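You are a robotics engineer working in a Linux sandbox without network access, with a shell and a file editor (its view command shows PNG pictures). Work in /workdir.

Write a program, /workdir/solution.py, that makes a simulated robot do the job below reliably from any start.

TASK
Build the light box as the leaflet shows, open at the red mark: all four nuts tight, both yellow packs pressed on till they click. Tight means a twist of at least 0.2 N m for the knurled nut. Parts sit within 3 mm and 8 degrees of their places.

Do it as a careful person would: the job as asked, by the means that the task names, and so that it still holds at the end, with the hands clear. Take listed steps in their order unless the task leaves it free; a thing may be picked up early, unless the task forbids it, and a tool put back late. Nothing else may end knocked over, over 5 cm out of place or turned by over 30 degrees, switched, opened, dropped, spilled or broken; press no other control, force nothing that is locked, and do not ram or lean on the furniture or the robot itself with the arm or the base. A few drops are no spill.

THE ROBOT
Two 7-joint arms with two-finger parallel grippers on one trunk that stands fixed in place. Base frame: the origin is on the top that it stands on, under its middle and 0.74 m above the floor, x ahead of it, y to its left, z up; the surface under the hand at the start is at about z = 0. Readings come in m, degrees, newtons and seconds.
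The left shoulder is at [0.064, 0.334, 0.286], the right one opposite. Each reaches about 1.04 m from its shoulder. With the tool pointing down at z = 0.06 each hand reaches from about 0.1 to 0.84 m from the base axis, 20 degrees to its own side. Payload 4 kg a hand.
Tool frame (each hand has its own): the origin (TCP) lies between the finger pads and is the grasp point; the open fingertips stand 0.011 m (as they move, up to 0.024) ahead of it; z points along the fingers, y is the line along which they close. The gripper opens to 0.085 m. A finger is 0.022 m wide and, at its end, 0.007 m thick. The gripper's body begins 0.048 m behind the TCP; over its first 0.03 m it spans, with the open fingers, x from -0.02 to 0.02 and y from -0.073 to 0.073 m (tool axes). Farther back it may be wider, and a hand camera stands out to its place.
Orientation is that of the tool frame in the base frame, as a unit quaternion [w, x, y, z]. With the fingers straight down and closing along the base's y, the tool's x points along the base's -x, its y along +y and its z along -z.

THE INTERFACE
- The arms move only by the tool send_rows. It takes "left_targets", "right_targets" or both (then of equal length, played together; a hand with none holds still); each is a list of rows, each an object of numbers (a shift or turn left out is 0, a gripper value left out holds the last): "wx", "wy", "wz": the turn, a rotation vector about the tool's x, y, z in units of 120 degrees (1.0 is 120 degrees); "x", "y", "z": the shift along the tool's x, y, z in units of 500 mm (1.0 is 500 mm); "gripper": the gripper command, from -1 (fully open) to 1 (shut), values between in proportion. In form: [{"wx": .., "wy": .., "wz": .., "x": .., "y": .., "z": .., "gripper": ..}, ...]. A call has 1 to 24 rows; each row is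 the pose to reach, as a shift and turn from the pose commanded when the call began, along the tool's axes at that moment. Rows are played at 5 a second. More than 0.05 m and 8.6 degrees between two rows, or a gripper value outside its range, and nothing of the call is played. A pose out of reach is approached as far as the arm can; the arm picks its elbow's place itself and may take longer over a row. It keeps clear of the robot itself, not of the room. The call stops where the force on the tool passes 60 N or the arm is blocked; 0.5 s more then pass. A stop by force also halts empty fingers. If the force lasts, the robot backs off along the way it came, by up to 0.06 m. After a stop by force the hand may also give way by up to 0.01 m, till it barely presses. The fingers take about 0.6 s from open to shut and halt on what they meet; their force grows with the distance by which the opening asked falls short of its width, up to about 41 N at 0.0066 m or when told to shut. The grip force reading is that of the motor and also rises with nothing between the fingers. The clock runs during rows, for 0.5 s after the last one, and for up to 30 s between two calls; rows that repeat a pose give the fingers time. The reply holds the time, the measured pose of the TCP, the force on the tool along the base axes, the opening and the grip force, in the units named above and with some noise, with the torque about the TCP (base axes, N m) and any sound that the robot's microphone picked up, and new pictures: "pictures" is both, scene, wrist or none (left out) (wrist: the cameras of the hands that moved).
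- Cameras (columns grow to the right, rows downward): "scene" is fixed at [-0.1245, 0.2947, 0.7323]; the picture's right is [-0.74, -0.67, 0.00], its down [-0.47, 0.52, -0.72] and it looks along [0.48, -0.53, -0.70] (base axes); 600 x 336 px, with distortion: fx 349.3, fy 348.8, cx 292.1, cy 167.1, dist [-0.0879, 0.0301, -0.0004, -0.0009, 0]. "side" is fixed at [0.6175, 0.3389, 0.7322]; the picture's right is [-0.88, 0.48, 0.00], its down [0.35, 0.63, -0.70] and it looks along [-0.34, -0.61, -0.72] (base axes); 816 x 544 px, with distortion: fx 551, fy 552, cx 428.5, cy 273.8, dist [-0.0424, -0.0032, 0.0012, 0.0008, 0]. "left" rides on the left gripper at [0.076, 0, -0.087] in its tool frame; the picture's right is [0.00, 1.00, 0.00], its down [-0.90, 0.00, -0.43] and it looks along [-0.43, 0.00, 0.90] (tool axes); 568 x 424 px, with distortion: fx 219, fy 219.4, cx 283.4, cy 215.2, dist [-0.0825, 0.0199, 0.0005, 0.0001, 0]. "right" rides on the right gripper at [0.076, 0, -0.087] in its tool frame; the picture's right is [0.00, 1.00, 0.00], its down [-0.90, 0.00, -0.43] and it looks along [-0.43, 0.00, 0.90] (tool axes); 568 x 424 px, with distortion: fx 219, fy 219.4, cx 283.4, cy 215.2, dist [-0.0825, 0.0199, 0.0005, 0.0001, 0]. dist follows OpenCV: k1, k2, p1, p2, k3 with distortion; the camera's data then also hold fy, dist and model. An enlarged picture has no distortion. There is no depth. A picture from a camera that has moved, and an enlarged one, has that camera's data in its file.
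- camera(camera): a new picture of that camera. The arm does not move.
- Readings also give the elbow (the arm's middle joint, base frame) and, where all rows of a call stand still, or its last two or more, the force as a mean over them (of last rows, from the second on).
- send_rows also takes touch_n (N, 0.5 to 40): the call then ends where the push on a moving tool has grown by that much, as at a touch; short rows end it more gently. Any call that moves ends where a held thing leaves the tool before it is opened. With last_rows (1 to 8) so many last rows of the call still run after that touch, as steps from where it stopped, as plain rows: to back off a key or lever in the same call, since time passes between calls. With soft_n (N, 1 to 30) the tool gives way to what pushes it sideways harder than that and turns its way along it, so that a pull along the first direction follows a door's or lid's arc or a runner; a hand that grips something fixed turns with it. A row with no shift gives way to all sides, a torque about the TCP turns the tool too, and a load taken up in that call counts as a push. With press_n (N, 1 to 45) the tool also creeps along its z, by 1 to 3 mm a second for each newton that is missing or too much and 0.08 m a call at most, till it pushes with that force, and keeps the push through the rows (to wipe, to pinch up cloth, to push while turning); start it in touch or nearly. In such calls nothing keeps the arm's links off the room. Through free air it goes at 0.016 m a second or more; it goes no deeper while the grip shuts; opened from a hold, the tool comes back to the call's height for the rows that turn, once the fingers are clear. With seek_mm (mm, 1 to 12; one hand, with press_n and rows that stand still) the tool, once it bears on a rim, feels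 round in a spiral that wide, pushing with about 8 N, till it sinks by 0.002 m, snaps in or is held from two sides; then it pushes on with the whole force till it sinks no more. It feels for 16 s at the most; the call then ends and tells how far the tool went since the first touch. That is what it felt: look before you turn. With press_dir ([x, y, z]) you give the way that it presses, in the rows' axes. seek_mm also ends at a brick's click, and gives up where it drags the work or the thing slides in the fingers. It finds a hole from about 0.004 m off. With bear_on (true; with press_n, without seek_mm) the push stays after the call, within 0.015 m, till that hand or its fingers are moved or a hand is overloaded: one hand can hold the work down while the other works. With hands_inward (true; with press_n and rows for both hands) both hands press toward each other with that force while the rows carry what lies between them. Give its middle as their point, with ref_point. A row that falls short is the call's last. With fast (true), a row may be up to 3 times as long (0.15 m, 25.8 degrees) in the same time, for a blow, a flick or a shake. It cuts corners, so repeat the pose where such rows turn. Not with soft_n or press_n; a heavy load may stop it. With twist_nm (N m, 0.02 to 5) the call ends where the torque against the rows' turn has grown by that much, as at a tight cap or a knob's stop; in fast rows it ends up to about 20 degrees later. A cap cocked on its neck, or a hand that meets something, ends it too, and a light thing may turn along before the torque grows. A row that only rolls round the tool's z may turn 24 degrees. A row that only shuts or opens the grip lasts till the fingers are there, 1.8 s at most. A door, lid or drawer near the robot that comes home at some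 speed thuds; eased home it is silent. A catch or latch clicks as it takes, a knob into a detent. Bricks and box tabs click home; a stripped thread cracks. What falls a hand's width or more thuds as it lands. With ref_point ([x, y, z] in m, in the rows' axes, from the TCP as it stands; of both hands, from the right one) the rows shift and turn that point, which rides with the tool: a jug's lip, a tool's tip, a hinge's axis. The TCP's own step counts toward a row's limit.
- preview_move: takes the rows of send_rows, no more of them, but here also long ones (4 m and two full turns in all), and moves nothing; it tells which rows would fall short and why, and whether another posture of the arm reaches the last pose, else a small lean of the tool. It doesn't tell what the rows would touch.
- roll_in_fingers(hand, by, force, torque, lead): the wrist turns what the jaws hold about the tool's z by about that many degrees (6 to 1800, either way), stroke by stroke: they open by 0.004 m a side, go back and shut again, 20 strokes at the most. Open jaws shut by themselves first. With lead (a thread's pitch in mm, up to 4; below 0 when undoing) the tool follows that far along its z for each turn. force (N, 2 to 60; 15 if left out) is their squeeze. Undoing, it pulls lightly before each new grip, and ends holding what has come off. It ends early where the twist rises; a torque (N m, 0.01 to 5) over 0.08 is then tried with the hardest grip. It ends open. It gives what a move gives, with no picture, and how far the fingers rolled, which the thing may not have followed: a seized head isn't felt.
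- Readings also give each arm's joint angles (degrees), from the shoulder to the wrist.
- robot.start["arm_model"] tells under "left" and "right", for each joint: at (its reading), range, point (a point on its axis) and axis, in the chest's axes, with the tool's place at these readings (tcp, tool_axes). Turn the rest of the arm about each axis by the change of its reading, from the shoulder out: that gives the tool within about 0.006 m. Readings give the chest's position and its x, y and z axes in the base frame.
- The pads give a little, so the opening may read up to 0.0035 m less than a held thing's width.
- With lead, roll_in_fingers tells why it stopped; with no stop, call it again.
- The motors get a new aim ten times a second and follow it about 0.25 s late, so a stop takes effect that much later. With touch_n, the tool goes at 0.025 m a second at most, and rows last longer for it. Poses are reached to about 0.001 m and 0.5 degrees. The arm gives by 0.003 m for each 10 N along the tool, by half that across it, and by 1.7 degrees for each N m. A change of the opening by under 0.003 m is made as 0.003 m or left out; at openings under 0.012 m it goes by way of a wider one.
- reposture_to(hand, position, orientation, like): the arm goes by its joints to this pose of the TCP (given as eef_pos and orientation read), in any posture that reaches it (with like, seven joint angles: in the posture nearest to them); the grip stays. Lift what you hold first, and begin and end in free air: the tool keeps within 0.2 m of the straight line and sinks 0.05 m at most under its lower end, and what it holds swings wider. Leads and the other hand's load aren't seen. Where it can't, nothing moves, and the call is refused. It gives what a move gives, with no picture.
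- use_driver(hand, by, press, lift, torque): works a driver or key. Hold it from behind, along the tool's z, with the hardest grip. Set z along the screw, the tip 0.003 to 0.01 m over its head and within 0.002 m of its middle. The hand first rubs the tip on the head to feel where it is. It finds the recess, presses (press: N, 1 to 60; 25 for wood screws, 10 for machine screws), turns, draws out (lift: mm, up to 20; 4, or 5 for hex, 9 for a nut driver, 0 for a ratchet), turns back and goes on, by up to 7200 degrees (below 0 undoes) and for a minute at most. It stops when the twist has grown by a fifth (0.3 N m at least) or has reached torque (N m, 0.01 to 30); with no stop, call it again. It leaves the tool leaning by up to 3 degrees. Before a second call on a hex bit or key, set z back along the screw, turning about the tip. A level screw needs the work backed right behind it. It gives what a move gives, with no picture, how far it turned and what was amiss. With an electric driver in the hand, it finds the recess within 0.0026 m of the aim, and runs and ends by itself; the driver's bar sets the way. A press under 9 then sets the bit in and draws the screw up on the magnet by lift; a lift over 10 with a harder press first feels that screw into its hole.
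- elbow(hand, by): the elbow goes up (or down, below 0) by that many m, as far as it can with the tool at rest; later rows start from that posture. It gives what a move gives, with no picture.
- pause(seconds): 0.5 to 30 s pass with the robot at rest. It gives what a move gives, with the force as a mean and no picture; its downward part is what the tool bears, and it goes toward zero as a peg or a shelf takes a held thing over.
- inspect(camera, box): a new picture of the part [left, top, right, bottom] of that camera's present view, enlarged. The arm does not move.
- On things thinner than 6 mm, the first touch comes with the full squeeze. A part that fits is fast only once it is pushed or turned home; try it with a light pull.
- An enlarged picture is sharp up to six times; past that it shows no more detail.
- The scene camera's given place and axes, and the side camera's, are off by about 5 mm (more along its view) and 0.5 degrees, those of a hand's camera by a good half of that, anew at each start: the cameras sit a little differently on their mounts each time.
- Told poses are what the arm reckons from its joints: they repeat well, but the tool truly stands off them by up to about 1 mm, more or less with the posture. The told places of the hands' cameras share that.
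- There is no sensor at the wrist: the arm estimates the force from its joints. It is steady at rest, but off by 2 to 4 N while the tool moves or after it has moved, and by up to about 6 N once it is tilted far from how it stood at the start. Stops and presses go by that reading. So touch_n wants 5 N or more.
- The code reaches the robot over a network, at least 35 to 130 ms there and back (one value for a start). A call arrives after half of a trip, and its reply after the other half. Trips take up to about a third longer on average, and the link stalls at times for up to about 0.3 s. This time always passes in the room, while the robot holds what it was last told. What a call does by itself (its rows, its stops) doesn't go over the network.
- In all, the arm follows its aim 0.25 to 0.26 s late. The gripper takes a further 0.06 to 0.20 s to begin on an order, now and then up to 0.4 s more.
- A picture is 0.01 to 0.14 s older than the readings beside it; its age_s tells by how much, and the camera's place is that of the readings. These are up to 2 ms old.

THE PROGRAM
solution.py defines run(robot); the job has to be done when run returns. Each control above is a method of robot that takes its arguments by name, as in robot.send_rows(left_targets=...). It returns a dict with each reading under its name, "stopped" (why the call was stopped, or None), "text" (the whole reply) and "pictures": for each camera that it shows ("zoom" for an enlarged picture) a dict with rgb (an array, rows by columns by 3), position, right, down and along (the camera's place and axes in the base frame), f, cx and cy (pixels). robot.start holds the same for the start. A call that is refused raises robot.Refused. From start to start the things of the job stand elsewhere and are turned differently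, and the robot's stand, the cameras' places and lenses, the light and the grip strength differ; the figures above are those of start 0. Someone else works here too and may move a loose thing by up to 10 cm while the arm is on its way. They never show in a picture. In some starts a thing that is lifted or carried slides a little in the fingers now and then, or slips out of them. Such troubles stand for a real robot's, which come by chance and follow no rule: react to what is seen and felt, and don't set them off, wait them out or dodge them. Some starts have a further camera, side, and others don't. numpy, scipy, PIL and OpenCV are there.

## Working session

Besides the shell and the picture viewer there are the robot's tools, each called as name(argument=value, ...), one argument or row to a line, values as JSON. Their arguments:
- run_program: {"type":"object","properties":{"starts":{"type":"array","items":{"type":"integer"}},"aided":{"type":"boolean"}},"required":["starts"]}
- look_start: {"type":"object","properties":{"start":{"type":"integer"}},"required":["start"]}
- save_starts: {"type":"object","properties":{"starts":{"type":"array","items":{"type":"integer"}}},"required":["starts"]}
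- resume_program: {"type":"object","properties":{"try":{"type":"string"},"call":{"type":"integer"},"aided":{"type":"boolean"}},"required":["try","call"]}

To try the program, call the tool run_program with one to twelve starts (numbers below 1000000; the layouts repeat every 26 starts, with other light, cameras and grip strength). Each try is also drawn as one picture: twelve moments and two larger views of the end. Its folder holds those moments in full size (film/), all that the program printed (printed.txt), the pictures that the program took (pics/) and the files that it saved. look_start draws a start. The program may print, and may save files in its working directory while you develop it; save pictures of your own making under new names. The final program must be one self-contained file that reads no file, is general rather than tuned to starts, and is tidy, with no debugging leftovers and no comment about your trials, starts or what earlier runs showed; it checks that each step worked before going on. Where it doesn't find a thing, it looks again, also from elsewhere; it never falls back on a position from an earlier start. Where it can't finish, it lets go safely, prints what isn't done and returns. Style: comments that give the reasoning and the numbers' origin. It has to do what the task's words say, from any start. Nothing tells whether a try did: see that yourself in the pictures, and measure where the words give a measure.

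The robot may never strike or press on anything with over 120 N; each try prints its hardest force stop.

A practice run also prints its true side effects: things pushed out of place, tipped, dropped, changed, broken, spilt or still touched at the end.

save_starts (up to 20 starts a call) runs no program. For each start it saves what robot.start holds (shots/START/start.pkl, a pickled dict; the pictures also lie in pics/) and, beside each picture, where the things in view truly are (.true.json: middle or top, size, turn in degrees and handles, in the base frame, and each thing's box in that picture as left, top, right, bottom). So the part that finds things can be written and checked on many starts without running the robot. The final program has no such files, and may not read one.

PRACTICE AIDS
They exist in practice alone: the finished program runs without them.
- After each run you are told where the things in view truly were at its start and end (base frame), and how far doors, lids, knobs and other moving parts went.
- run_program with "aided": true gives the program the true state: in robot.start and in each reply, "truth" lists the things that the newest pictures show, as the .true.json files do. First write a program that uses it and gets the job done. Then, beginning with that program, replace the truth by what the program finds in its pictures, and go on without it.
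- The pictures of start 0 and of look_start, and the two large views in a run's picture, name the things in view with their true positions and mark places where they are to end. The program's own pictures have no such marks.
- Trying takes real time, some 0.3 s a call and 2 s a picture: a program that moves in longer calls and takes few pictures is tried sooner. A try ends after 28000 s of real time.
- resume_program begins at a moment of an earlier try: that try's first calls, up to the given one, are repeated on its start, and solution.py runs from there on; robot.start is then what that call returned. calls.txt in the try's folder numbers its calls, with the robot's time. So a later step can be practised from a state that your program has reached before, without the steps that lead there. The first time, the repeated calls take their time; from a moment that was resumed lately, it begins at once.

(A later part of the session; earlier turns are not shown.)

```bash
cd /workdir && cat src/70_job.py
```

```text
# ---------------------------------------------------------------- looking and handling

def finger_shape(opening):
    """The fingers and their links, as far as they hide things from the hand camera."""
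    shape, h, t = Shape(), opening / 2, tips_ahead(opening)
    for s in (-1, 1):
        shape.solid(rectangle(0.022, 0.006, 0, s * (h + 0.0048)), t - 0.04, t)
        shape.solid(rectangle(0.03, 0.03, 0, s * (h + 0.018)), -0.06, t - 0.03)
    return shape.solid(rectangle(0.04, 0.14), -0.09, -0.06)


def likeliest(shift, noise):
    """How a part has moved in the jaws, from a measured shift.  One picture hardly tells a
    shift along its view from none, so weigh it against what is usual: a firm hold, or a slide."""
    cases = []
    for chance, spread in ((0.85, (0.7, 0.7, 0.4, 0.3, 0.4, 0.4)), (0.15, (2, 0.7, 8, 0.3, 3, 0.4))):
        prior = np.diag((np.repeat([MM, DEG], 3) * spread) ** 2)
        weighed = np.linalg.solve(prior + noise, shift)
        cases.append((2 * np.log(chance) - shift @ weighed - np.linalg.slogdet(prior + noise)[1], prior @ weighed))
    return max(cases, key=lambda case: case[0])[1]


class Worker:
    """Looks at things, takes them up and sets them down."""

    def __init__(self, robot):
        self.arm, self.room = Arm(robot), Room()
        self.wide = View(robot.start["pictures"]["right"])
        self.camera = inv(self.arm.pose) @ self.wide.told
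        self.mount, self.calibrated, self.wood = np.eye(4), False, None
        # The held thing; the hand in its frame when it was taken, and as last measured.
        self.held = self.taken = self.grasp = None

    def foresee(self, hand):
        """The hand camera's view from this pose, without its picture."""
        view = self.wide
        view.told, view.mount, view.blockers = hand @ self.camera, self.mount, [(finger_shape(self.arm.opening), hand)]
        if self.arm.holding:
            view.blockers.append((self.held.kind.shape, hand @ inv(self.grasp)))
        return view

    def look(self, points=None, margin=8, at_held=False):
        """A picture by the hand camera, enlarged (6 times at most) to show these points."""
        arm = self.arm
        if points is None:
            arm.call("camera", arm.aim, camera="right")
        else:
            size = self.wide.size
            uv = np.clip(self.foresee(arm.pose).project(points), 0, size)
            low, high = uv.min(0) - margin, uv.max(0) + margin
            half = np.clip(((high - low) / size).max(), 1 / 6, 1) * size / 2
            middle = np.clip((low + high) / 2, half, size - half)
            box = np.rint(np.r_[middle - half, middle + half]).astype(int).tolist()
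            arm.call("inspect", arm.aim, camera="right", box=box)
        blockers = self.foresee(arm.pose).blockers[:1 if at_held else 2]
        return View(arm.state["pictures"]["right" if points is None else "zoom"], self.mount, blockers)

    def load(self):
        return apply(inv(self.grasp), self.held.kind.corners) if self.arm.holding else ()

    def rise(self):
        high = raised(self.arm.aim, self.load())
        if high[2, 3] > self.arm.aim[2, 3] + MM and self.arm.move(high, 0.015):
            raise Trouble("the hand was stopped on its way up")

    def travel(self, T):
        """Up to cruising height and across to above T.  Long ways go by the joints,
        since rows that turn the hand swing the elbow out toward the wall."""
        self.rise()
        arm, load = self.arm, self.load()
        goal = raised(T, load)
        if (np.abs(untwist(inv(arm.aim) @ goal)) < np.repeat([0.07, 6 * DEG], 3)).all() and not arm.move(goal, 0.015):
            return
        for stop in self.room.route(arm.aim, goal, arm.opening, load):
            if arm.reposture(stop):
                raise Trouble("the arm was stopped on its way")

    def calibrate(self):
        """The camera's error on its mount stays with the hand and the plate stays on the table,
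        so views of the plate with the wrist turned four ways give both."""
        guess, corners = self.room.base, BASE.corners[1::2]
        views, seen = [], []
        for turn in (-135, -45, 45, 135):
            self.travel(hand_pose(guess[:3, 3], azimuth(guess[:3, 3]) + turn))
            view = self.look(apply(guess, corners), 14)
            rough = on_table(12 * MM, 3) + [(Z, 6 * MM)]
            found = fit([view], BASE.shape, guess, rough)
            found = refine([view], BASE.shape, found.pose, rough + [(ROLL, DEG), (PITCH, DEG)], ())
            if found.quality > 0.6:
                views.append(view)
                seen.append(view.project(apply(found.pose, corners)))
        if len(views) < 4:
            raise Trouble("the base can't be made out from all sides")

        def base(p):
            return guess @ twist(np.r_[p[6:8], 0, p[8:]])

        def misses(p):
            for view in views:
                view.mount = twist(p[:6])
            pixels = [view.project(apply(base(p), corners)) - uv for view, uv in zip(views, seen)]
            # Corners are good to 0.2 px; the mount is off by about 3 mm and a quarter degree.
            return np.r_[np.ravel(pixels) / 0.2, p[:3] / (3 * MM), p[3:6] / (0.25 * DEG)]

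        p = least_squares(misses, np.zeros(11), x_scale=1e-3).x
        self.mount, self.calibrated, self.room.base = twist(p[:6]), True, upright(base(p))

    def near_view(self, thing, reach):
        top = thing.kind.corners[1::2] if thing.kind is POST else thing.kind.corners
        return self.look(np.vstack([apply(shifted(thing.pose, (x, y, 0)), top) for x, y in rectangle(2 * reach, 2 * reach)]), 4)

    def measure(self, thing, views, reach, turn):
        """Renew the pose of a loose thing from close views of it."""
        kind = thing.kind
        others = self.room.bodies(thing) + [(SLOT, thing.pose)] * (kind in PANELS)
        found = fit(views, kind.shape, thing.pose, standing(kind, reach, turn), others)
        if found.quality < 0.5:
            raise Trouble(f"the {kind.name} isn't where it was")
        thing.pose = found.pose

    def reach_for(self, thing, grip):
        """Bring the open jaws round a thing, looking from high up and again from just above it."""
        arm, kind = self.arm, thing.kind

        def hand(above=0.0):
            # A panel leans in its slot; the jaws will stand it upright over its foot.
            return shifted(upright(thing.pose) @ grip.coming, UP * above)

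        self.rise()
        arm.grip(grip.opening)
        # From straight above a panel is a mere line; its ends show well only from the sides.
        views = []
        for aside in (0.055, -0.055) if kind in PANELS else (0,):
            self.travel(shifted(hand(), thing.pose[:3, 1] * aside))
            views.append(self.near_view(thing, 8 * MM))
        self.measure(thing, views, 8 * MM, 5)
        if arm.move(shifted(hand(), UP * (arm.aim[2, 3] - hand()[2, 3])), 0.015) \
                or arm.move(hand(kind.bite + 0.03), 0.02, touch_n=12):
            raise Trouble(f"the hand met something above the {kind.name}")
        near = [self.near_view(thing, 3 * MM)]
        self.measure(thing, near + views * (kind in PANELS), 3 * MM, 1)
        if arm.move(hand(kind.bite + 0.005), 0.01, touch_n=8) or arm.move(hand(), 0.004, touch_n=8):
            if arm.pose[2, 3] > hand(2.5 * MM)[2, 3]:
                raise Trouble(f"the fingers met something at the {kind.name}")

    def take(self, thing, grip):
        arm, kind = self.arm, thing.kind
        self.reach_for(thing, grip)
        arm.grip(0)
        if not -min(4.5 * MM, grip.span / 2) < arm.opening - grip.span < 2 * MM:
            arm.grip(grip.opening)
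            raise Trouble(f"the jaws didn't close on the {kind.name}")
        # The pads centre the part and lay its faces flat on themselves; along them it stays where it was.
        reached = grip.shut @ inv(upright(thing.pose) @ grip.coming) @ arm.pose
        across = grip.shut[:3, 1] * ((reached - grip.shut)[:3, 3] @ grip.shut[:3, 1])
        self.grasp = self.taken = hand_pose(reached[:3, 3] - across, yaw_of(grip.shut), lean_of(reached))
        self.held, arm.holding, thing.pose = thing, grip.span, arm.pose @ inv(self.grasp)
        self.room.loose.remove(thing)
        # Draw it gently off its peg or out of its slot.
        arm.move(shifted(arm.aim, UP * 0.03), 0.008)

    def gauge(self):
        """Measure how the held part sits in the jaws."""
        kind, hand = self.held.kind, self.arm.pose
        pads = flat(*apply(self.taken, UP * 0.012), yaw_of(self.taken))
        guess, taken = hand @ inv(self.grasp), hand @ inv(self.taken)
        view = self.look(apply(guess, kind.corners), 16, at_held=True)
        free = about(pads, zip(np.eye(6), (2 * MM, MM, 4 * MM, DEG, 2 * DEG, DEG)))
        firm = fit([view], kind.shape, guess, about(pads, [(X, 2 * MM), (Y, MM)]))
        slid = fit([view], kind.shape, shifted(taken, -UP * kind.bite * 0.4),
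                   about(pads, [(X, 4 * MM), (Y, MM), (Z, kind.bite * 0.6), (PITCH, 5 * DEG)]))
        firm, slid = (refine([view], kind.shape, f.pose, free, ()) for f in (firm, slid))
        found = slid if slid.quality > firm.quality + 0.08 else firm
        if found.quality > 0.4:
            # Shading moves whole edges by some 0.15 mm, and a part shows about six of them.
            pixels = 0.15 * MM * view.focal[0] / np.linalg.norm(view.pose[:3, 3] - apply(taken, pads[:3, 3]))
            noise = np.linalg.inv(6 * found.hold / pixels ** 2 + np.diag(np.repeat([0.05, 1.0], 3) ** -2))
            shift = likeliest(untwist(inv(taken @ pads) @ found.pose @ pads), noise)
            self.grasp = inv(pads @ twist(shift) @ inv(pads)) @ self.taken

    def release(self):
        self.arm.grip(self.arm.holding + 2 * self.held.kind.spare)
        self.rise()

    def set_down(self, T):
        """Put the held part on the table or its holder; it is let go only once it stands.
        The push also turns back a part that has pivoted in the jaws."""
        arm, hand, kind = self.arm, T @ self.taken, self.held.kind
        self.travel(hand)
        arm.move(shifted(hand, UP * (kind.bite + 0.01)), 0.02, touch_n=12)
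        arm.move(shifted(hand, -UP * 0.003), 0.002, touch_n=12 if kind in PANELS else 6)
        if arm.pose[2, 3] > hand[2, 3] + kind.bite:
            raise Trouble(f"something is in the way of setting the {kind.name} down")
        self.held.pose = T
        self.room.loose.append(self.held)
        self.release()
```

```bash
cd /workdir && cat src/80_build.py; cat dev/log.py dev/x15.py dev/x14.py dev/ck.py dev/util.py build.sh resume.sh
```

```text
# ---------------------------------------------------------------- building

class Step:
    """One part of the leaflet.  entry is the height at which it meets its guide; it
    counts as in place if it stops less than slack above its place (in the base's frame)."""

    def __init__(self, kind, place, entry, slack):
        self.kind, self.place, self.entry, self.slack = kind, place, entry, slack * MM


# The red mark is on the base's -y side.  A nut meets its thread 6.6 mm above its place,
# a pack its contacts 2.4 mm above; each slack is well under what a part on a rim would show.
LEAFLET = ([Step(PUCK, flat(0, 0, RECESS_FLOOR, 0), PLATE, 3)]
           + [Step(POST, flat(x, y, PLATE, 0), ROD_TOP, 32) for x, y in RODS]
           + [Step(BACKDROP, flat(0, 0.065, PLATE, 0), POST_TOP, 30)]
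           + [Step(DIFFUSER, flat(x, 0, PLATE, 90), POST_TOP, 30) for x in (0.09, -0.09)]
           + [Step(RAIL, flat(x, 0, POST_TOP, 90), ROD_TOP, 9) for x in (0.09, -0.09)]
           + [Step(BAR, flat(0, y, RAIL_TOP, 0), ROD_TOP, 9) for y in (0.065, -0.065)]
           + [Step(NUT, flat(x, y, BAR_TOP, 0), ROD_TOP, 9) for x, y in RODS]
           + [Step(PACK, flat(0, y, BAR_TOP, 0), BAR_TOP + 4 * MM, 5.5) for y in (0.065, -0.065)])
THREAD = 6.6 * MM
MARK = np.c_[rectangle(12 * MM, 2 * MM, 0, -0.074), [PLATE] * 4]


class Builder(Worker):
    """Works through the leaflet."""

    def __init__(self, robot):
        super().__init__(robot)
        self.todo, self.surveys, self.clicked = list(LEAFLET), 0, False

    def overlook(self):
        """Pictures of the whole work place, each time from somewhat other places."""
        room, aside = self.room, circle(0.05, n=5)[2 * self.surveys % 5] * (self.surveys > 0)
        self.surveys += 1
        views = []
        if self.wood is None:
            self.travel(hand_pose([0.42, -0.17, 0.35], 0))
            views.append(self.look())
            self.wood = wood_tint(views[0])
            room.wall = Clutter(views, self.wood, []).wall
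        right, middle, left = room.wall + 0.15, room.wall + 0.42, min(room.wall + 0.66, 0.08)
        for place in ((0.45, right), (0.45, middle), (0.42, left), (0.22, left), (0.22, middle), (0.22, right)):
            # Close to the shoulder the elbow swings back, where it may meet the wall.
            poses = [hand_pose([*(place + aside + [ahead, 0]), 0.35], 0) for ahead in np.arange(5) * 0.025]
            self.travel(max(poses, key=lambda T: min(room.clearance([T], self.arm.opening, self.load())[0], 0.015)))
            views.append(self.look())
        return views

    def find_base(self, views):
        """The plate looks the same from both ends; the red mark tells them apart
        at first, and later the way that it stood before."""
        room = self.room
        guesses = sightings(views, self.wood, BASE, 0, [], 3) + ([] if room.base is None else [room.base])
        if room.base is not None:
            guesses = [T @ rot("z", 180 * (T[:3, 0] @ room.base[:3, 0] < 0)) for T in guesses]
        found = max((fit(views, room.box(), T, on_table(6 * MM, 3)) for T in guesses), key=lambda f: f.quality, default=Fit(None))
        if found.quality < 0.5:
            raise Trouble("the base isn't in sight")
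        if room.base is None:
            ends = [found.pose, found.pose @ rot("z", 180)]
            red = [colour_at(views, self.wood, "mark", apply(T, MARK)) for T in ends]
            if max(red) < 3 * min(red) + 0.02:
                raise Trouble("the red mark can't be made out")
            found.pose = ends[np.argmax(red)]
        room.base = found.pose

    def survey(self):
        """Find the base, the parts that are still to go in, and what else stands around."""
        room, views = self.room, self.overlook()
        self.find_base(views)
        if not self.calibrated:
            self.calibrate()
        for view in views:
            view.mount = self.mount
        known = [Thing(BASE, room.base)] + [Thing(t.kind, room.base @ t.pose) for t in room.built]
        room.loose = []
        # Tall things first, since they hide the low ones.
        for kind in (POST, BACKDROP, DIFFUSER, RAIL, BAR, PUCK, PACK, NUT):
            if self.wanted(kind):
                room.loose += detect(views, self.wood, kind, self.wanted(kind), known + room.loose)
        room.clutter = Clutter(views, self.wood, room.bodies())
        room.wall = room.clutter.wall

    def wanted(self, kind):
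        return sum(step.kind is kind for step in self.todo)

    def fetch(self, step):
        """Take up the handiest part for this step; returns its place, turned to suit the hand."""
        room, kind = self.room, step.kind
        things = [t for t in room.loose if t.kind is kind]
        if not things:
            raise Trouble(f"no loose {kind.name} is in sight")
        goals = [room.base @ step.place]
        cost, plan, thing = min((room.plan(t, goals) + (t,) for t in things), key=lambda option: option[0])
        if cost > 12 and kind not in PANELS and self.bring_out(thing, cost - 4):
            cost, plan = room.plan(thing, goals)
        if plan is None:
            raise Trouble(f"the hand can't get at the {kind.name}")
        grip, thing.pose, target = plan
        self.take(thing, grip)
        return inv(room.base) @ target

    def bring_out(self, thing, worth):
        """Move a part from a tight corner to open table in whatever grip it allows, if that costs less than worth."""
        skews = range(-45, 46, 15) if thing.kind in (RAIL, BAR, PACK) and thing.pose[2, 3] < 5 * MM else (0,)
        cost, plan = self.room.plan(thing, list(islice(self.room.free_spots(thing), 8)), skews)
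        if cost < worth:
            grip, thing.pose, target = plan
            self.take(thing, grip)
            self.set_down(target)
        return cost < worth

    def guide(self, kind, place):
        """What leads the part to its place: the recess, the bar, or the rod or post at the camera's end.
        Returns its shape, its pose on the base, points that the camera must see, and its play."""
        if kind is PUCK:
            return RECESS, frame(), RECESS.points[::6, 0], on_table(3 * MM)
        if kind is PACK:
            return BAR.shape, shifted(place, -UP * BAR.height), PACK.corners[::2] * 1.2 + UP * BAR.height, on_table(3 * MM, 1)
        end = apply(place, self.grasp[:3, 0] * [kind.length / 2, 0, 0])
        x, y = min(RODS, key=lambda rod: np.linalg.norm(rod - end[:2]))
        if kind in PANELS:
            return POST.shape, frame((x, y, PLATE)), POST.corners[1::2], on_table(2 * MM, 3)
        tip = Solid(rectangle(8 * MM, 8 * MM), max(place[2, 3], POST_TOP), ROD_TOP)
        return rods_shape([(0, 0)]), frame((x, y, 0)), tip.corners, on_table(2 * MM)

    def sight(self, kind, place):
        """Hover with the part and measure both it and its guide; returns the hand's pose for the seated part.
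        One camera sees both from one spot, so most of its error drops out."""
        room = self.room
        shape, at, points, play = self.guide(kind, place)
        hand = raised(room.base @ place @ self.grasp, self.load())

        def merit(T):
            free = reachable(T) and room.clearance([T], self.arm.opening, self.load())[0] > 5 * MM
            return free, self.foresee(T).shows(apply(room.base @ at, points)).sum()

        # Stand no farther back or aside than it takes to see past the held part.
        steps = [(0, 0), (12, 0), (25, 0), (40, 0)] + [(back, side) for back in (0, 25) for side in (25, -25, 45, -45)]
        self.travel(max((shifted(hand, upright(hand)[:3, :2] @ [-back, side] * MM) for back, side in steps), key=merit))
        self.gauge()
        found = fit([self.look()], room.box(), room.base, on_table(6 * MM, 2))
        if found.quality < 0.4:
            raise Trouble("the base isn't where it was")
        room.base = found.pose
        guess = room.base @ at
        others = [(s, T) for s, T in room.bodies() if s is not BASE.shape and (s is not shape or apart(T, guess) > 5 * MM)]
        found = fit([self.look(apply(guess, points), 10)], shape, guess, play, others)
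        return shifted(room.base @ place, (found.pose - guess)[:3, 3] * (found.quality > 0.5)) @ self.grasp

    def lower(self, step, seat):
        """Down toward the seat, by touch; whether the part got there.  If not, the hand is back above the guide."""
        arm = self.arm
        entry = shifted(seat, UP * (step.entry - step.place[2, 3]))
        if arm.pose[2, 3] > entry[2, 3] + 0.012:
            arm.move(shifted(entry, UP * (arm.aim[2, 3] - entry[2, 3])), 0.015)
            if arm.move(shifted(entry, UP * 0.02), 0.02, touch_n=12):
                raise Trouble(f"the {step.kind.name} met something above its place")
        caught = arm.move(shifted(entry, UP * 0.004), 0.008, touch_n=8) or arm.move(shifted(entry, -UP * 0.005), MM, touch_n=5)
        # Once it is in its guide, friction may stop it on the way, so try a little harder.
        for force in () if caught else (8, 12, 16):
            if arm.pose[2, 3] > seat[2, 3] + step.slack:
                arm.move(shifted(seat, -UP * 0.002), 0.003, touch_n=force)
        # A panel that stops short has slid in the jaws, or has pivoted and stands askew in its grooves.
        short = arm.pose[2, 3] - seat[2, 3]
        if short < step.slack and (short < 6 * MM or step.kind not in PANELS or self.spot(step)):
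            return True
        arm.move(shifted(arm.aim, UP * (entry[2, 3] + 0.008 - arm.aim[2, 3])), 0.005)
        if step.kind in PANELS and not caught:
            raise Trouble(f"the {step.kind.name} went into its grooves askew")
        return False

    def insert(self, step, place):
        """Guides leave about a millimetre of play.  If the part lands on a rim, measure
        again, since it may have slid in the jaws, and then feel round that far."""
        ring = circle(2.6 * MM, n=6)[[0, 3, 1, 4, 2, 5]]
        for offsets in ([(0, 0)], [(0, 0), *ring]):
            seat = self.sight(step.kind, place)
            if any(self.lower(step, shifted(seat, (x, y, 0))) for x, y in offsets):
                return
        raise Trouble(f"the {step.kind.name} doesn't go into its place")

    def spot(self, step):
        """The part of this step if the hand camera, from above its place, sees it there; else None."""
        room, kind = self.room, step.kind
        T = shifted(room.base @ step.place, UP * THREAD * (kind is NUT))
        view = self.look(apply(T, kind.corners), 14, at_held=True)
        found = fit([view], kind.shape, T, on_table(2 * MM, 0 if kind.round else 1) + [(Z, 3 * MM)], room.bodies())
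        colour = colour_at([view], self.wood, kind.name, apply(found.pose, kind.skin), room.bodies())
        self.seen = found.quality, colour
        # The empty recess has the puck's outline, and the bare bar has edges like a pack's.
        least_edges, least_colour = {PUCK: (0.5, 0.1), PACK: (0.4, 0.22), RAIL: (0.75, 0), BACKDROP: (0.75, 0)}.get(kind, (0.6, 0))
        return Thing(kind, found.pose) if found.quality > least_edges and colour >= least_colour else None

    def left_in_place(self, step):
        """After a mishap: a part that is missing from the table may have stayed in its place or slid into it."""
        if sum(t.kind is step.kind for t in self.room.loose) >= self.wanted(step.kind):
            return None
        p = (self.room.base @ step.place)[:3, 3]
        self.arm.grip(0.05)
        self.travel(hand_pose(p, azimuth(p)))
        return self.spot(step)

    def press_home(self):
        """Push the held pack on until it clicks, with 50 N at most."""
        arm = self.arm
        arm.heard = ""
        # The arm gives 3 mm for each 10 N, so each row adds under 7 N.
        for _ in range(12):
            if "snap" in arm.heard or arm.force > 46 or arm.play([shifted(arm.aim, -UP * 0.002)]):
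                break
        arm.play([shifted(arm.aim, UP * arm.force * 0.3 * MM)])
        # A pack that stands a light pull is home even if its click went unheard.
        self.clicked = "snap" in arm.heard or arm.move(shifted(arm.pose, UP * 0.008), MM, touch_n=6)
        if not self.clicked:
            raise Trouble("the pack didn't click")

    def tighten(self, nut):
        """Run a nut down its thread (1 mm pitch, six turns) with an upright hand centred on it.  The wrist's
        torque reading is coarse, so ask for well over 0.2 N m and take a stop only when it repeats."""
        arm, p = self.arm, nut.pose[:3, 3]
        nut.pose, grip = flat(*p, azimuth(p)), Grip(NUT)
        grip.coming = shifted(grip.coming, UP * 0.002)
        self.reach_for(nut, grip)
        stops = 0
        for _ in range(9):
            stopped = arm.call("roll_in_fingers", hand="right", by=720, lead=1.0, torque=0.38, force=25)
            stops = stops + 1 if stopped and "torque" in stopped else 0
            if stops == 2 or stopped and not stops:
                break
        self.rise()
        if stops < 2:
            raise Trouble("the nut didn't get tight")

    def build(self, step, unsure):
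        room, kind = self.room, step.kind
        part = self.left_in_place(step) if unsure else None
        if part and kind is PACK and not self.clicked:
            room.loose, part = [t for t in room.loose if t.kind is not PACK] + [part], None
        if part is None:
            self.insert(step, self.fetch(step))
            if kind is PACK:
                self.press_home()
            self.release()
            part = self.spot(step)
            if part is None:
                raise Trouble(f"the {kind.name} isn't seen in its place")
        if kind is NUT:
            self.tighten(part)
        room.built.append(Thing(kind, step.place))
        self.clicked = False

    def put_back(self):
        """Empty the hand: where the part came from, or else on open table."""
        if self.arm.holding:
            try:
                self.set_down(self.held.pose)
            except Dropped:
                raise
            except Trouble:
                for T in islice(self.room.free_spots(self.held), 1):
                    self.set_down(T)

    def work(self):
        if not self.surveys:
            self.arm.reposture(hand_pose([0.3, 0.55, 0.36], 40), "left")
        failures, unsure = 0, not self.surveys
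        while self.todo and failures < 5:
            try:
                if unsure:
                    self.put_back()
                    self.survey()
                self.build(self.todo[0], unsure)
            except Trouble as trouble:
                print(f"{self.todo[0].kind.name}: {trouble}")
                failures, unsure = failures + 1, True
            else:
                self.todo.pop(0)
                failures, unsure = 0, False


def run(robot):
    builder = Builder(robot)
    builder.work()

# ---- development harness
import pickle,time,os,base64,zlib,sys,traceback
HARD={}; NFIT=[0]; NCALL=[0]; TRUTH=[None]; W=[None]; CLOCK=[0]
def say(*a): open('log.txt','a').write(' '.join(str(np.round(x,4)) if isinstance(x,(float,np.ndarray)) else str(x) for x in a)+'\n')
< truncated lines 293-301 >
...,7,(255,0,255),-1,cv2.LINE_AA,3)
    os.makedirs('fits',exist_ok=True); cv2.putText(im,f'{n} {tag} {q:.2f}',(4,18),0,.6,(0,255,255),2); cv2.imwrite(f'fits/{n:03d}.jpg',im,[1,80])
    return n,len(uv)
_fit=fit
def fit(views,shape,T,freedom,others=()):
    f=_fit(views,shape,T,freedom,others); fr=sys._getframe(1); who=fr.f_code.co_name
    if who=='rated': who=fr.f_back.f_code.co_name
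    if who not in('detect','<genexpr>'):
        n,c=overlay_pic(who,views[0],shape,f.pose,others,f.quality)
        say('  FIT',n,who,'pic',getattr(views[0],'number',None),'q %.2f n %d'%(f.quality,c),mm(untwist(inv(T)@f.pose)))
    return f
class Spy:
    def __init__(s,robot): s.r=robot; s.start=robot.start; s.Refused=robot.Refused
    def __getattr__(s,c):
        def call(**k):
            NCALL[0]+=1
            try: t=getattr(s.r,c)(**k)
            except s.Refused as e: say(NCALL[0],c,'REFUSED',e); raise
            CLOCK[0]=t.get('clock',CLOCK[0])
            if c in('camera','inspect','preview_move'):
                TRUTH[0]=t.get('truth')
                for p in t['pictures'].values(): p['number']=NCALL[0]
                return t
            rows=k.get('right_targets',[])
            o=' '.join(f'{a}={round(b,4) if isinstance(b,float) else b}' for a,b in k.items() if a not in('right_targets','like','position','orientation','hand'))
            if rows and 'gripper' in rows[0]: o+='grip %.2f'%rows[0]['gripper']
            known=('eef_pos','orientation','contact_force','wrist_torque','grip_width','grip_force','joint angles','elbow')
            extra=' | '.join(l for l in t['text'].split('\n') if not l.startswith(tuple(h+'_'+q for h in('left','right') for q in known)+('chest','clock','stopped','right joints allow','head pan','left_mean','right_mean','hardest','stops so','left joints allow')) and l!=t['stopped'])
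            for l in t['text'].split('\n'):
                if l.startswith(('hardest','stops so')) and HARD.get(l[:5])!=l: HARD[l[:5]]=l; extra+=' !! '+l
            say(NCALL[0],c[:4],len(rows),o,'t',t['clock'],'p',' '.join('%.1f'%(x*1e3) for x in t['right_eef_pos']),'F',t['right_contact_force'],'w %.1f'%(t['right_grip_width']*1e3),t['right_grip_force'],(t['stopped'] or '')[:90],extra,*([t['right_wrist_torque'],t['right_joint angles'][6]] if c[:4]=='roll' else []))
            return t
        return call
_vi=View.__init__
def _init(s,picture,*a,**k): _vi(s,picture,*a,**k); s.number=picture.get('number')
View.__init__=_init
KINDS={k.name:k for k in globals().values() if isinstance(k,Kind)}
class Pk(pickle.Pickler):
    def persistent_id(s,o):
        if isinstance(o,Kind): return ('kind',o.name)
        if isinstance(o,Step): return ('step',LEAFLET.index(o))
        if isinstance(o,Spy): return ('spy',0)
    def reducer_override(s,o):
        if isinstance(o,type) and o.__name__ in globals() and globals()[o.__name__] is o: return (eval,(f'__import__("builtins").G[{o.__name__!r}]',))
        return NotImplemented
import builtins,io; builtins.G=globals()
def save(w,name):
    rgb=w.wide.rgb; w.wide.rgb=None; st=w.arm.state; w.arm.state={}; cl=w.room.clutter
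    if cl: g=cl.gaps; cl.gaps=np.int8(np.clip(g/.002,-100,100))
    b=io.BytesIO(); Pk(b).dump((NCALL[0],w.__dict__)); w.wide.rgb=rgb; w.arm.state=st
    if cl: cl.gaps=g
    os.makedirs('ck',exist_ok=True); open(f'ck/{NCALL[0]}.pkl','wb').write(zlib.compress(b.getvalue())); say('CHECKPOINT',NCALL[0],name)
def make(robot):
    spy=Spy(robot)
    if 'RESUME' not in globals(): return Builder(spy)
    class Up(pickle.Unpickler):
        def persistent_load(s,p): return KINDS[p[1]] if p[0]=='kind' else LEAFLET[p[1]] if p[0]=='step' else spy
    NCALL[0],d=Up(io.BytesIO(zlib.decompress(base64.b64decode(RESUME)))).load()
    r=robot.pause(seconds=.5); r2=robot.camera(camera='right'); NCALL[0]+=2
    spy.start={**robot.start,**r,'pictures':r2['pictures']}
    w=Builder(spy); w.__dict__.update(d); w.arm.state=dict(spy.start)
    if w.room.clutter: w.room.clutter.gaps=w.room.clutter.gaps*.002
    return w
def after(cls,name,fn,before=None):
    old=getattr(cls,name)
    def new(s,*a,**k):
        if before: before(s,*a)
        r=old(s,*a,**k)
        if fn: fn(s,r,*a)
        return r
    setattr(cls,name,new)
after(Builder,'build',None,lambda w,step,*a:save(w,'STEP %d %s'%(LEAFLET.index(step),step.kind.name)))
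after(Builder,'survey',lambda w,r:say('SURVEY base',short(w.room.base),'wall %.3f'%w.room.wall,'mount',mm(untwist(w.mount)),*[t.kind.name+short(t.pose) for t in w.room.loose]))
after(Worker,'take',None,lambda w,t,g:say('TAKE',t.kind.name,short(t.pose),'lean %.0f'%lean_of(g.shut),'at',mm(g.shut[:3,3]),'turn %.0f %.0f'%(yaw_of(g.shut),yaw_of(g.coming))))
def near_truth(p):
    c=[(np.linalg.norm(t['centre']-p),i,t) for i,t in enumerate(TRUTH[0] or []) if t['name']!='light box base']
    if c and min(c)[0]<.04: t=min(c)[2]; return 'TRUE-EST',mm(t['centre']-p),'tilt',t['tilt']
    return ()
after(Worker,'gauge',lambda w,r:say('  GAUGE',mm(untwist(w.taken@inv(w.grasp))),*near_truth(apply(w.arm.pose@inv(w.grasp),UP*w.held.kind.height/2))))
after(Builder,'spot',lambda w,r,step:say('SPOT',sys._getframe(2).f_code.co_name,step.kind.name,np.round(w.seen,2),*near_truth(apply(w.room.base@step.place,UP*step.kind.height/2))))
after(Builder,'lower',lambda w,r,step,seat:say('LOWER',step.kind.name,r,mm(w.arm.pose[:3,3]-seat[:3,3])))
def odd(w,views):
    if 'truth' not in w.arm.robot.start: return
    for t in w.arm.robot.r.camera(camera='scene')['truth']:
        if t['tilt']>6: say('ODD',t); open('ev.txt','a').write(f"   odd {t['name']} tilt {t['tilt']} {t['centre']}\n")
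    NCALL[0]+=1
    pickle.dump(([{k:v for k,v in x.__dict__.items() if k not in('rgb','blockers','_slopes')}|{'rgb':np.uint8(x.rgb),'hand':x.blockers[0][1]} for x in views],w.arm.opening),open(f'views{NCALL[0]}.pkl','wb'))
after(Builder,'overlook',odd)
def score(robot):
    if 'truth' not in robot.start: return ''
    seen={}
    for cam in('scene','right'):
        for t in robot.camera(camera=cam)['truth']: seen[(t['name'],*t['centre'])]=t
    b=[t for t in seen.values() if t['name']=='light box base']
    if not b: return 'nobase'
    B=flat(*b[0]['centre'][:2],0,b[0]['yaw'])
    for t in seen.values(): say('END',t['name'],mm(apply(inv(B),t['centre'])),'yaw',round(wrap(t['yaw']-b[0]['yaw'])),'tilt',t['tilt'],t['foot_top_z'],{k:v for k,v in t.items() if k not in('name','centre','size','yaw','tilt','foot_top_z')} or '')
def run(robot):
    w=W[0]=make(robot)
    try: (main if 'main' in globals() else Builder.work)(w)
    except Exception: say(traceback.format_exc()); _print('CRASH',traceback.format_exc()[-300:])
    score(robot)
    _print('left',len(w.todo),'calls',NCALL[0],'t',CLOCK[0],'events',len(open('ev.txt').readlines()) if os.path.exists('ev.txt') else 0)

def main(w):
    arm,room=w.arm,w.room; R=arm.robot.r
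    arm.reposture(hand_pose([0.35, 0.47, 0.31], 90, 42), "left"); say(arm.state['left_joint angles'],arm.state['left_eef_pos'])
    w.survey()
    wide=View(R.camera(camera='left')['pictures']['left'])
    def shot(P,name):
        uv=wide.project(P); lo,hi=uv.min(0)-8,uv.max(0)+8; size=wide.size
        half=np.clip(((hi-lo)/size).max(),1/6,1)*size/2; mid=np.clip((lo+hi)/2,half,size-half)
        cv2.imwrite(name+'.png',R.inspect(camera='left',box=np.rint(np.r_[mid-half,mid+half]).astype(int).tolist())['pictures']['zoom']['rgb'][...,::-1])
    for kind in (NUT,PACK,BAR,PUCK,POST,BACKDROP):
        step=[s for s in LEAFLET if s.kind is kind][0]
        w.fetch(step)
        for i,(yaw,lean) in enumerate(((0,0),(180,0),(-90,55)) if kind is BACKDROP else ((-90,55),)):
            w.travel(hand_pose([.35,.1 if kind in(BACKDROP,BAR) else .25,.42 if lean else .3],yaw,lean))
            shot(apply(arm.pose@inv(w.grasp),kind.corners),f'{kind.name}{i}')
        w.put_back()
    # lay a diffuser flat
    t=[t for t in room.loose if t.kind is DIFFUSER][0]
    big=Kind('x',box_shape(.12,.12,.003,.01),(121,120,3),180)
    S=next(room.free_spots(Thing(big,flat(.3,-.1,0,0)))); say('SPOT',short(S))
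    w.fetch([s for s in LEAFLET if s.kind is DIFFUSER][0])
    foot=flat(S[0,3]+.055,S[1,3],.003,90)
    w.travel(foot@w.grasp); arm.move(foot@w.grasp,.01,touch_n=8); arm.move(foot@rot('x',-45)@w.grasp,.02); arm.grip(.03)
    arm.move(arm.aim@frame([0,0,-.08]),.01); arm.grip(.06); w.rise()
    w.travel(hand_pose(S[:3,3],0)); w.look()
    for t in arm.state['truth']:
        if 'diffuser' in t['name']: say(t)
    save(w,'flat')
def main(w):
    arm,room=w.arm,w.room; rng=np.random.default_rng(int(abs(arm.pose[0,3])*1e5))
    arm.reposture(hand_pose([0.3, 0.55, 0.36], 40), "left")
    w.survey(); save(w,'before')
    def truth(): return arm.robot.r.camera(camera='scene')['truth']
    for group in ((NUT,NUT,PACK,PACK,PUCK,BAR,RAIL),(POST,POST),([BACKDROP,DIFFUSER][rng.integers(2)],)):
        for kind in group:
            try:
                step=[s for s in LEAFLET if s.kind is kind][0]; w.todo.remove([s for s in w.todo if s.kind is kind][0])
                place=w.fetch(step); src_=w.held.pose.copy()
                T=raised(arm.aim,w.load()); phase='rise'
                if rng.random()<.25:
                    phase='box'; w.travel(shifted(room.base@place@w.grasp,(*rng.normal(0,.015,2),0))); T=arm.aim
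                else: T=shifted(arm.aim,(T-arm.aim)[:3,3]*rng.random())
                s={NUT:35,PACK:25,PUCK:20,BAR:5,RAIL:5,POST:4}.get(kind,2.5)
                arm.move(T@rot('y',np.clip(rng.normal(0,s),-45,45))@rot('x',np.clip(rng.normal(0,s/2 if kind not in(BAR,RAIL) else 15),-25,25)),.02)
                p=(arm.pose@inv(w.grasp))[:3,3]; arm.grip(arm.holding+.008); arm.call('pause',arm.aim,seconds=1.5); w.rise()
                c=sorted([(np.linalg.norm((t['centre']-p)[:2]),t['tilt'],t['centre'],t['yaw']) for t in truth() if kind.name in t['name']],key=lambda c:c[0]-(c[1]>3))[:1]
                say('DROP',kind.name,phase,mm(p),c); open('ev.txt','a').write(f'{kind.name} {phase} {mm(p)} {c}\n')
            except Trouble as e:
                print(kind.name,e)
                if arm.holding: arm.grip(.06)
        w.overlook(); save(w,'after'); pickle.dump(truth(),open(f'truth{NCALL[0]}.pkl','wb'))
exec(open('/workdir/dev/util.py').read()); exec(src()); exec(open('/workdir/dev/log.py').read().replace("def say(*a): open('log.txt','a').write(","def say(*a): sys.stdout.write("))
print=_print
def ck(run,n):
    class Up(pickle.Unpickler):
        def persistent_load(s,p): return KINDS[p[1]] if p[0]=='kind' else LEAFLET[p[1]] if p[0]=='step' else None
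    _,d=Up(io.BytesIO(zlib.decompress(open(f'/workdir/runs/{run}/ck/{n}.pkl','rb').read()))).load()
    w=Builder.__new__(Builder); w.__dict__.update(d)
    if w.room.clutter: w.room.clutter.gaps=w.room.clutter.gaps*.002
    return w
def heights(w):
    h=(w.room.clutter.gaps<=0).sum(2); im=cv2.applyColorMap(np.uint8(h*4),cv2.COLORMAP_TURBO); im[h==0]=0
    return cv2.resize(im[::-1,::-1],None,fx=3,fy=3,interpolation=0)
import pickle,sys,glob,time,json
import numpy as np,cv2
np.set_printoptions(precision=2,suppress=True,linewidth=200)
def src(*pre):
    return ''.join(open(f).read() for f in sorted(glob.glob('/workdir/src/*.py')) if not pre or any(f.split('/')[-1].startswith(p) for p in pre))
def draw(view,items,scale=1,crop=False):
    im=np.clip(view.rgb[...,::-1],0,255).astype(np.uint8); im=cv2.resize(im,None,fx=scale,fy=scale,interpolation=cv2.INTER_CUBIC)
    for shape,T,col in items:
        uv,n,J=outline_in(view,shape,T,np.eye(6)[:1],[])
        for u,v in (uv+0.5)*scale-0.5: cv2.circle(im,(int(round(u*8)),int(round(v*8))),6,col,-1,cv2.LINE_AA,3)
    return im
def tile(ims,cols,out='/workdir/view/s1.png',w=None,labels=None):
    if w: ims=[cv2.resize(i,(w,int(i.shape[0]*w/i.shape[1])),interpolation=cv2.INTER_AREA) for i in ims]
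    w=max(i.shape[1] for i in ims);h=max(i.shape[0] for i in ims)
    S=np.zeros(((len(ims)+cols-1)//cols*h,cols*w,3),np.uint8)
    for k,i in enumerate(ims):
        S[k//cols*h:k//cols*h+i.shape[0],k%cols*w:k%cols*w+i.shape[1]]=i
        if labels: cv2.putText(S,str(labels[k]),(k%cols*w+3,k//cols*h+14),0,0.45,(0,255,255),1,cv2.LINE_AA)
    cv2.imwrite(out,S)
def loadpic(f):
    c=json.load(open(f.replace('.png','.json'))); c['rgb']=cv2.imread(f)[...,::-1]
    return {k:(np.array(v) if isinstance(v,list) else v) for k,v in c.items()}
def ortho(view,T,x0,x1,y0,y1,z,res=0.1e-3,grid=1e-3,gain=1.0):
    xs=np.arange(x0,x1,res);ys=np.arange(y1,y0,-res)
    P=np.stack(list(np.meshgrid(xs,ys))+[np.full((len(ys),len(xs)),z)],-1)
    im=np.clip(sample(view.rgb,view.project(apply(T,P)))[...,::-1]*gain,0,255).astype(np.uint8).copy()
    for x in np.arange(np.ceil(x0/grid),x1/grid):
        u=int(round((x*grid-x0)/res)); big=int(x)%5==0
        cv2.line(im,(u,0),(u,12 if big else 5),(0,255,255),1)
        if big: cv2.putText(im,'%g'%(x*grid*1e3),(u+2,22),0,.35,(0,255,255),1)
    for y in np.arange(np.ceil(y0/grid),y1/grid):
        v=int(round((y1-y*grid)/res)); big=int(y)%5==0
        cv2.line(im,(0,v),(12 if big else 5,v),(0,255,255),1)
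        if big: cv2.putText(im,'%g'%(y*grid*1e3),(14,v+4),0,.35,(0,255,255),1)
    return im
def fitdims(views,make,p0,names=None,reach=(6,4,3,2,2)):
    """make(p)->list of (shape,T)"""
    p=np.array(p0,float)
    for r in reach:
        A=[];b=[]
        items=make(p); alts=[make(p+np.eye(len(p))[k]*1e-2) for k in range(len(p))]
        for v in views:
            for i,(sh,T) in enumerate(items):
                P,al,f1,f2=np.moveaxis(sh.points,1,0); ray=unit(apply(inv(T),v.pose[:3,3])-P)
                keep=(np.maximum((f1*ray).sum(1),(f2*ray).sum(1))>0.02)&(np.abs((al*ray).sum(1))<0.985)
                keep&=v.shows(apply(T,P),[(s,S,-0.6e-3) for s,S in items])
                if not keep.any(): continue
                uv=v.project(apply(T,P[keep])); t=unit(v.project(apply(T,P[keep]+al[keep]*1e-4))-uv); n=t[:,::-1]*[1,-1]
                J=np.stack([((v.project(apply(a[i][1],a[i][0].points[keep,0]))-uv)*n).sum(1)/1e-2 for a in alts],1)
                o,f=nearest_edges(v,uv,n,r); A.append(J[f]);b.append(o[f])
        A=np.concatenate(A);b=np.concatenate(b);m=np.zeros(len(p))
        for _ in range(5):
            w=1/(1+((b-A@m)/(0.3*r))**2)**2; m=np.linalg.solve((A.T*w)@A+np.eye(len(p))*0.05,(A.T*w)@b)
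        p+=m
    print(dict(zip(names.split(),np.round(p,2).tolist())),'n',len(b),'med',round(float(np.median(np.abs(b-A@m))),2))
    return p
#!/bin/bash
# build.sh [dev files...] : src/*.py + the given files -> solution.py
cat /workdir/src/*.py "$@" > /workdir/solution.py && python -m py_compile /workdir/solution.py
#!/bin/bash
# resume.sh RUNDIR CALL devfiles...
python - "$1" "$2" > /tmp/resume.py <<'P'
import sys,base64
print("\nRESUME=%r"%base64.b64encode(open(f'/workdir/runs/{sys.argv[1]}/ck/{sys.argv[2]}.pkl','rb').read()).decode())
P
shift; shift
/workdir/build.sh /tmp/resume.py "$@"
```

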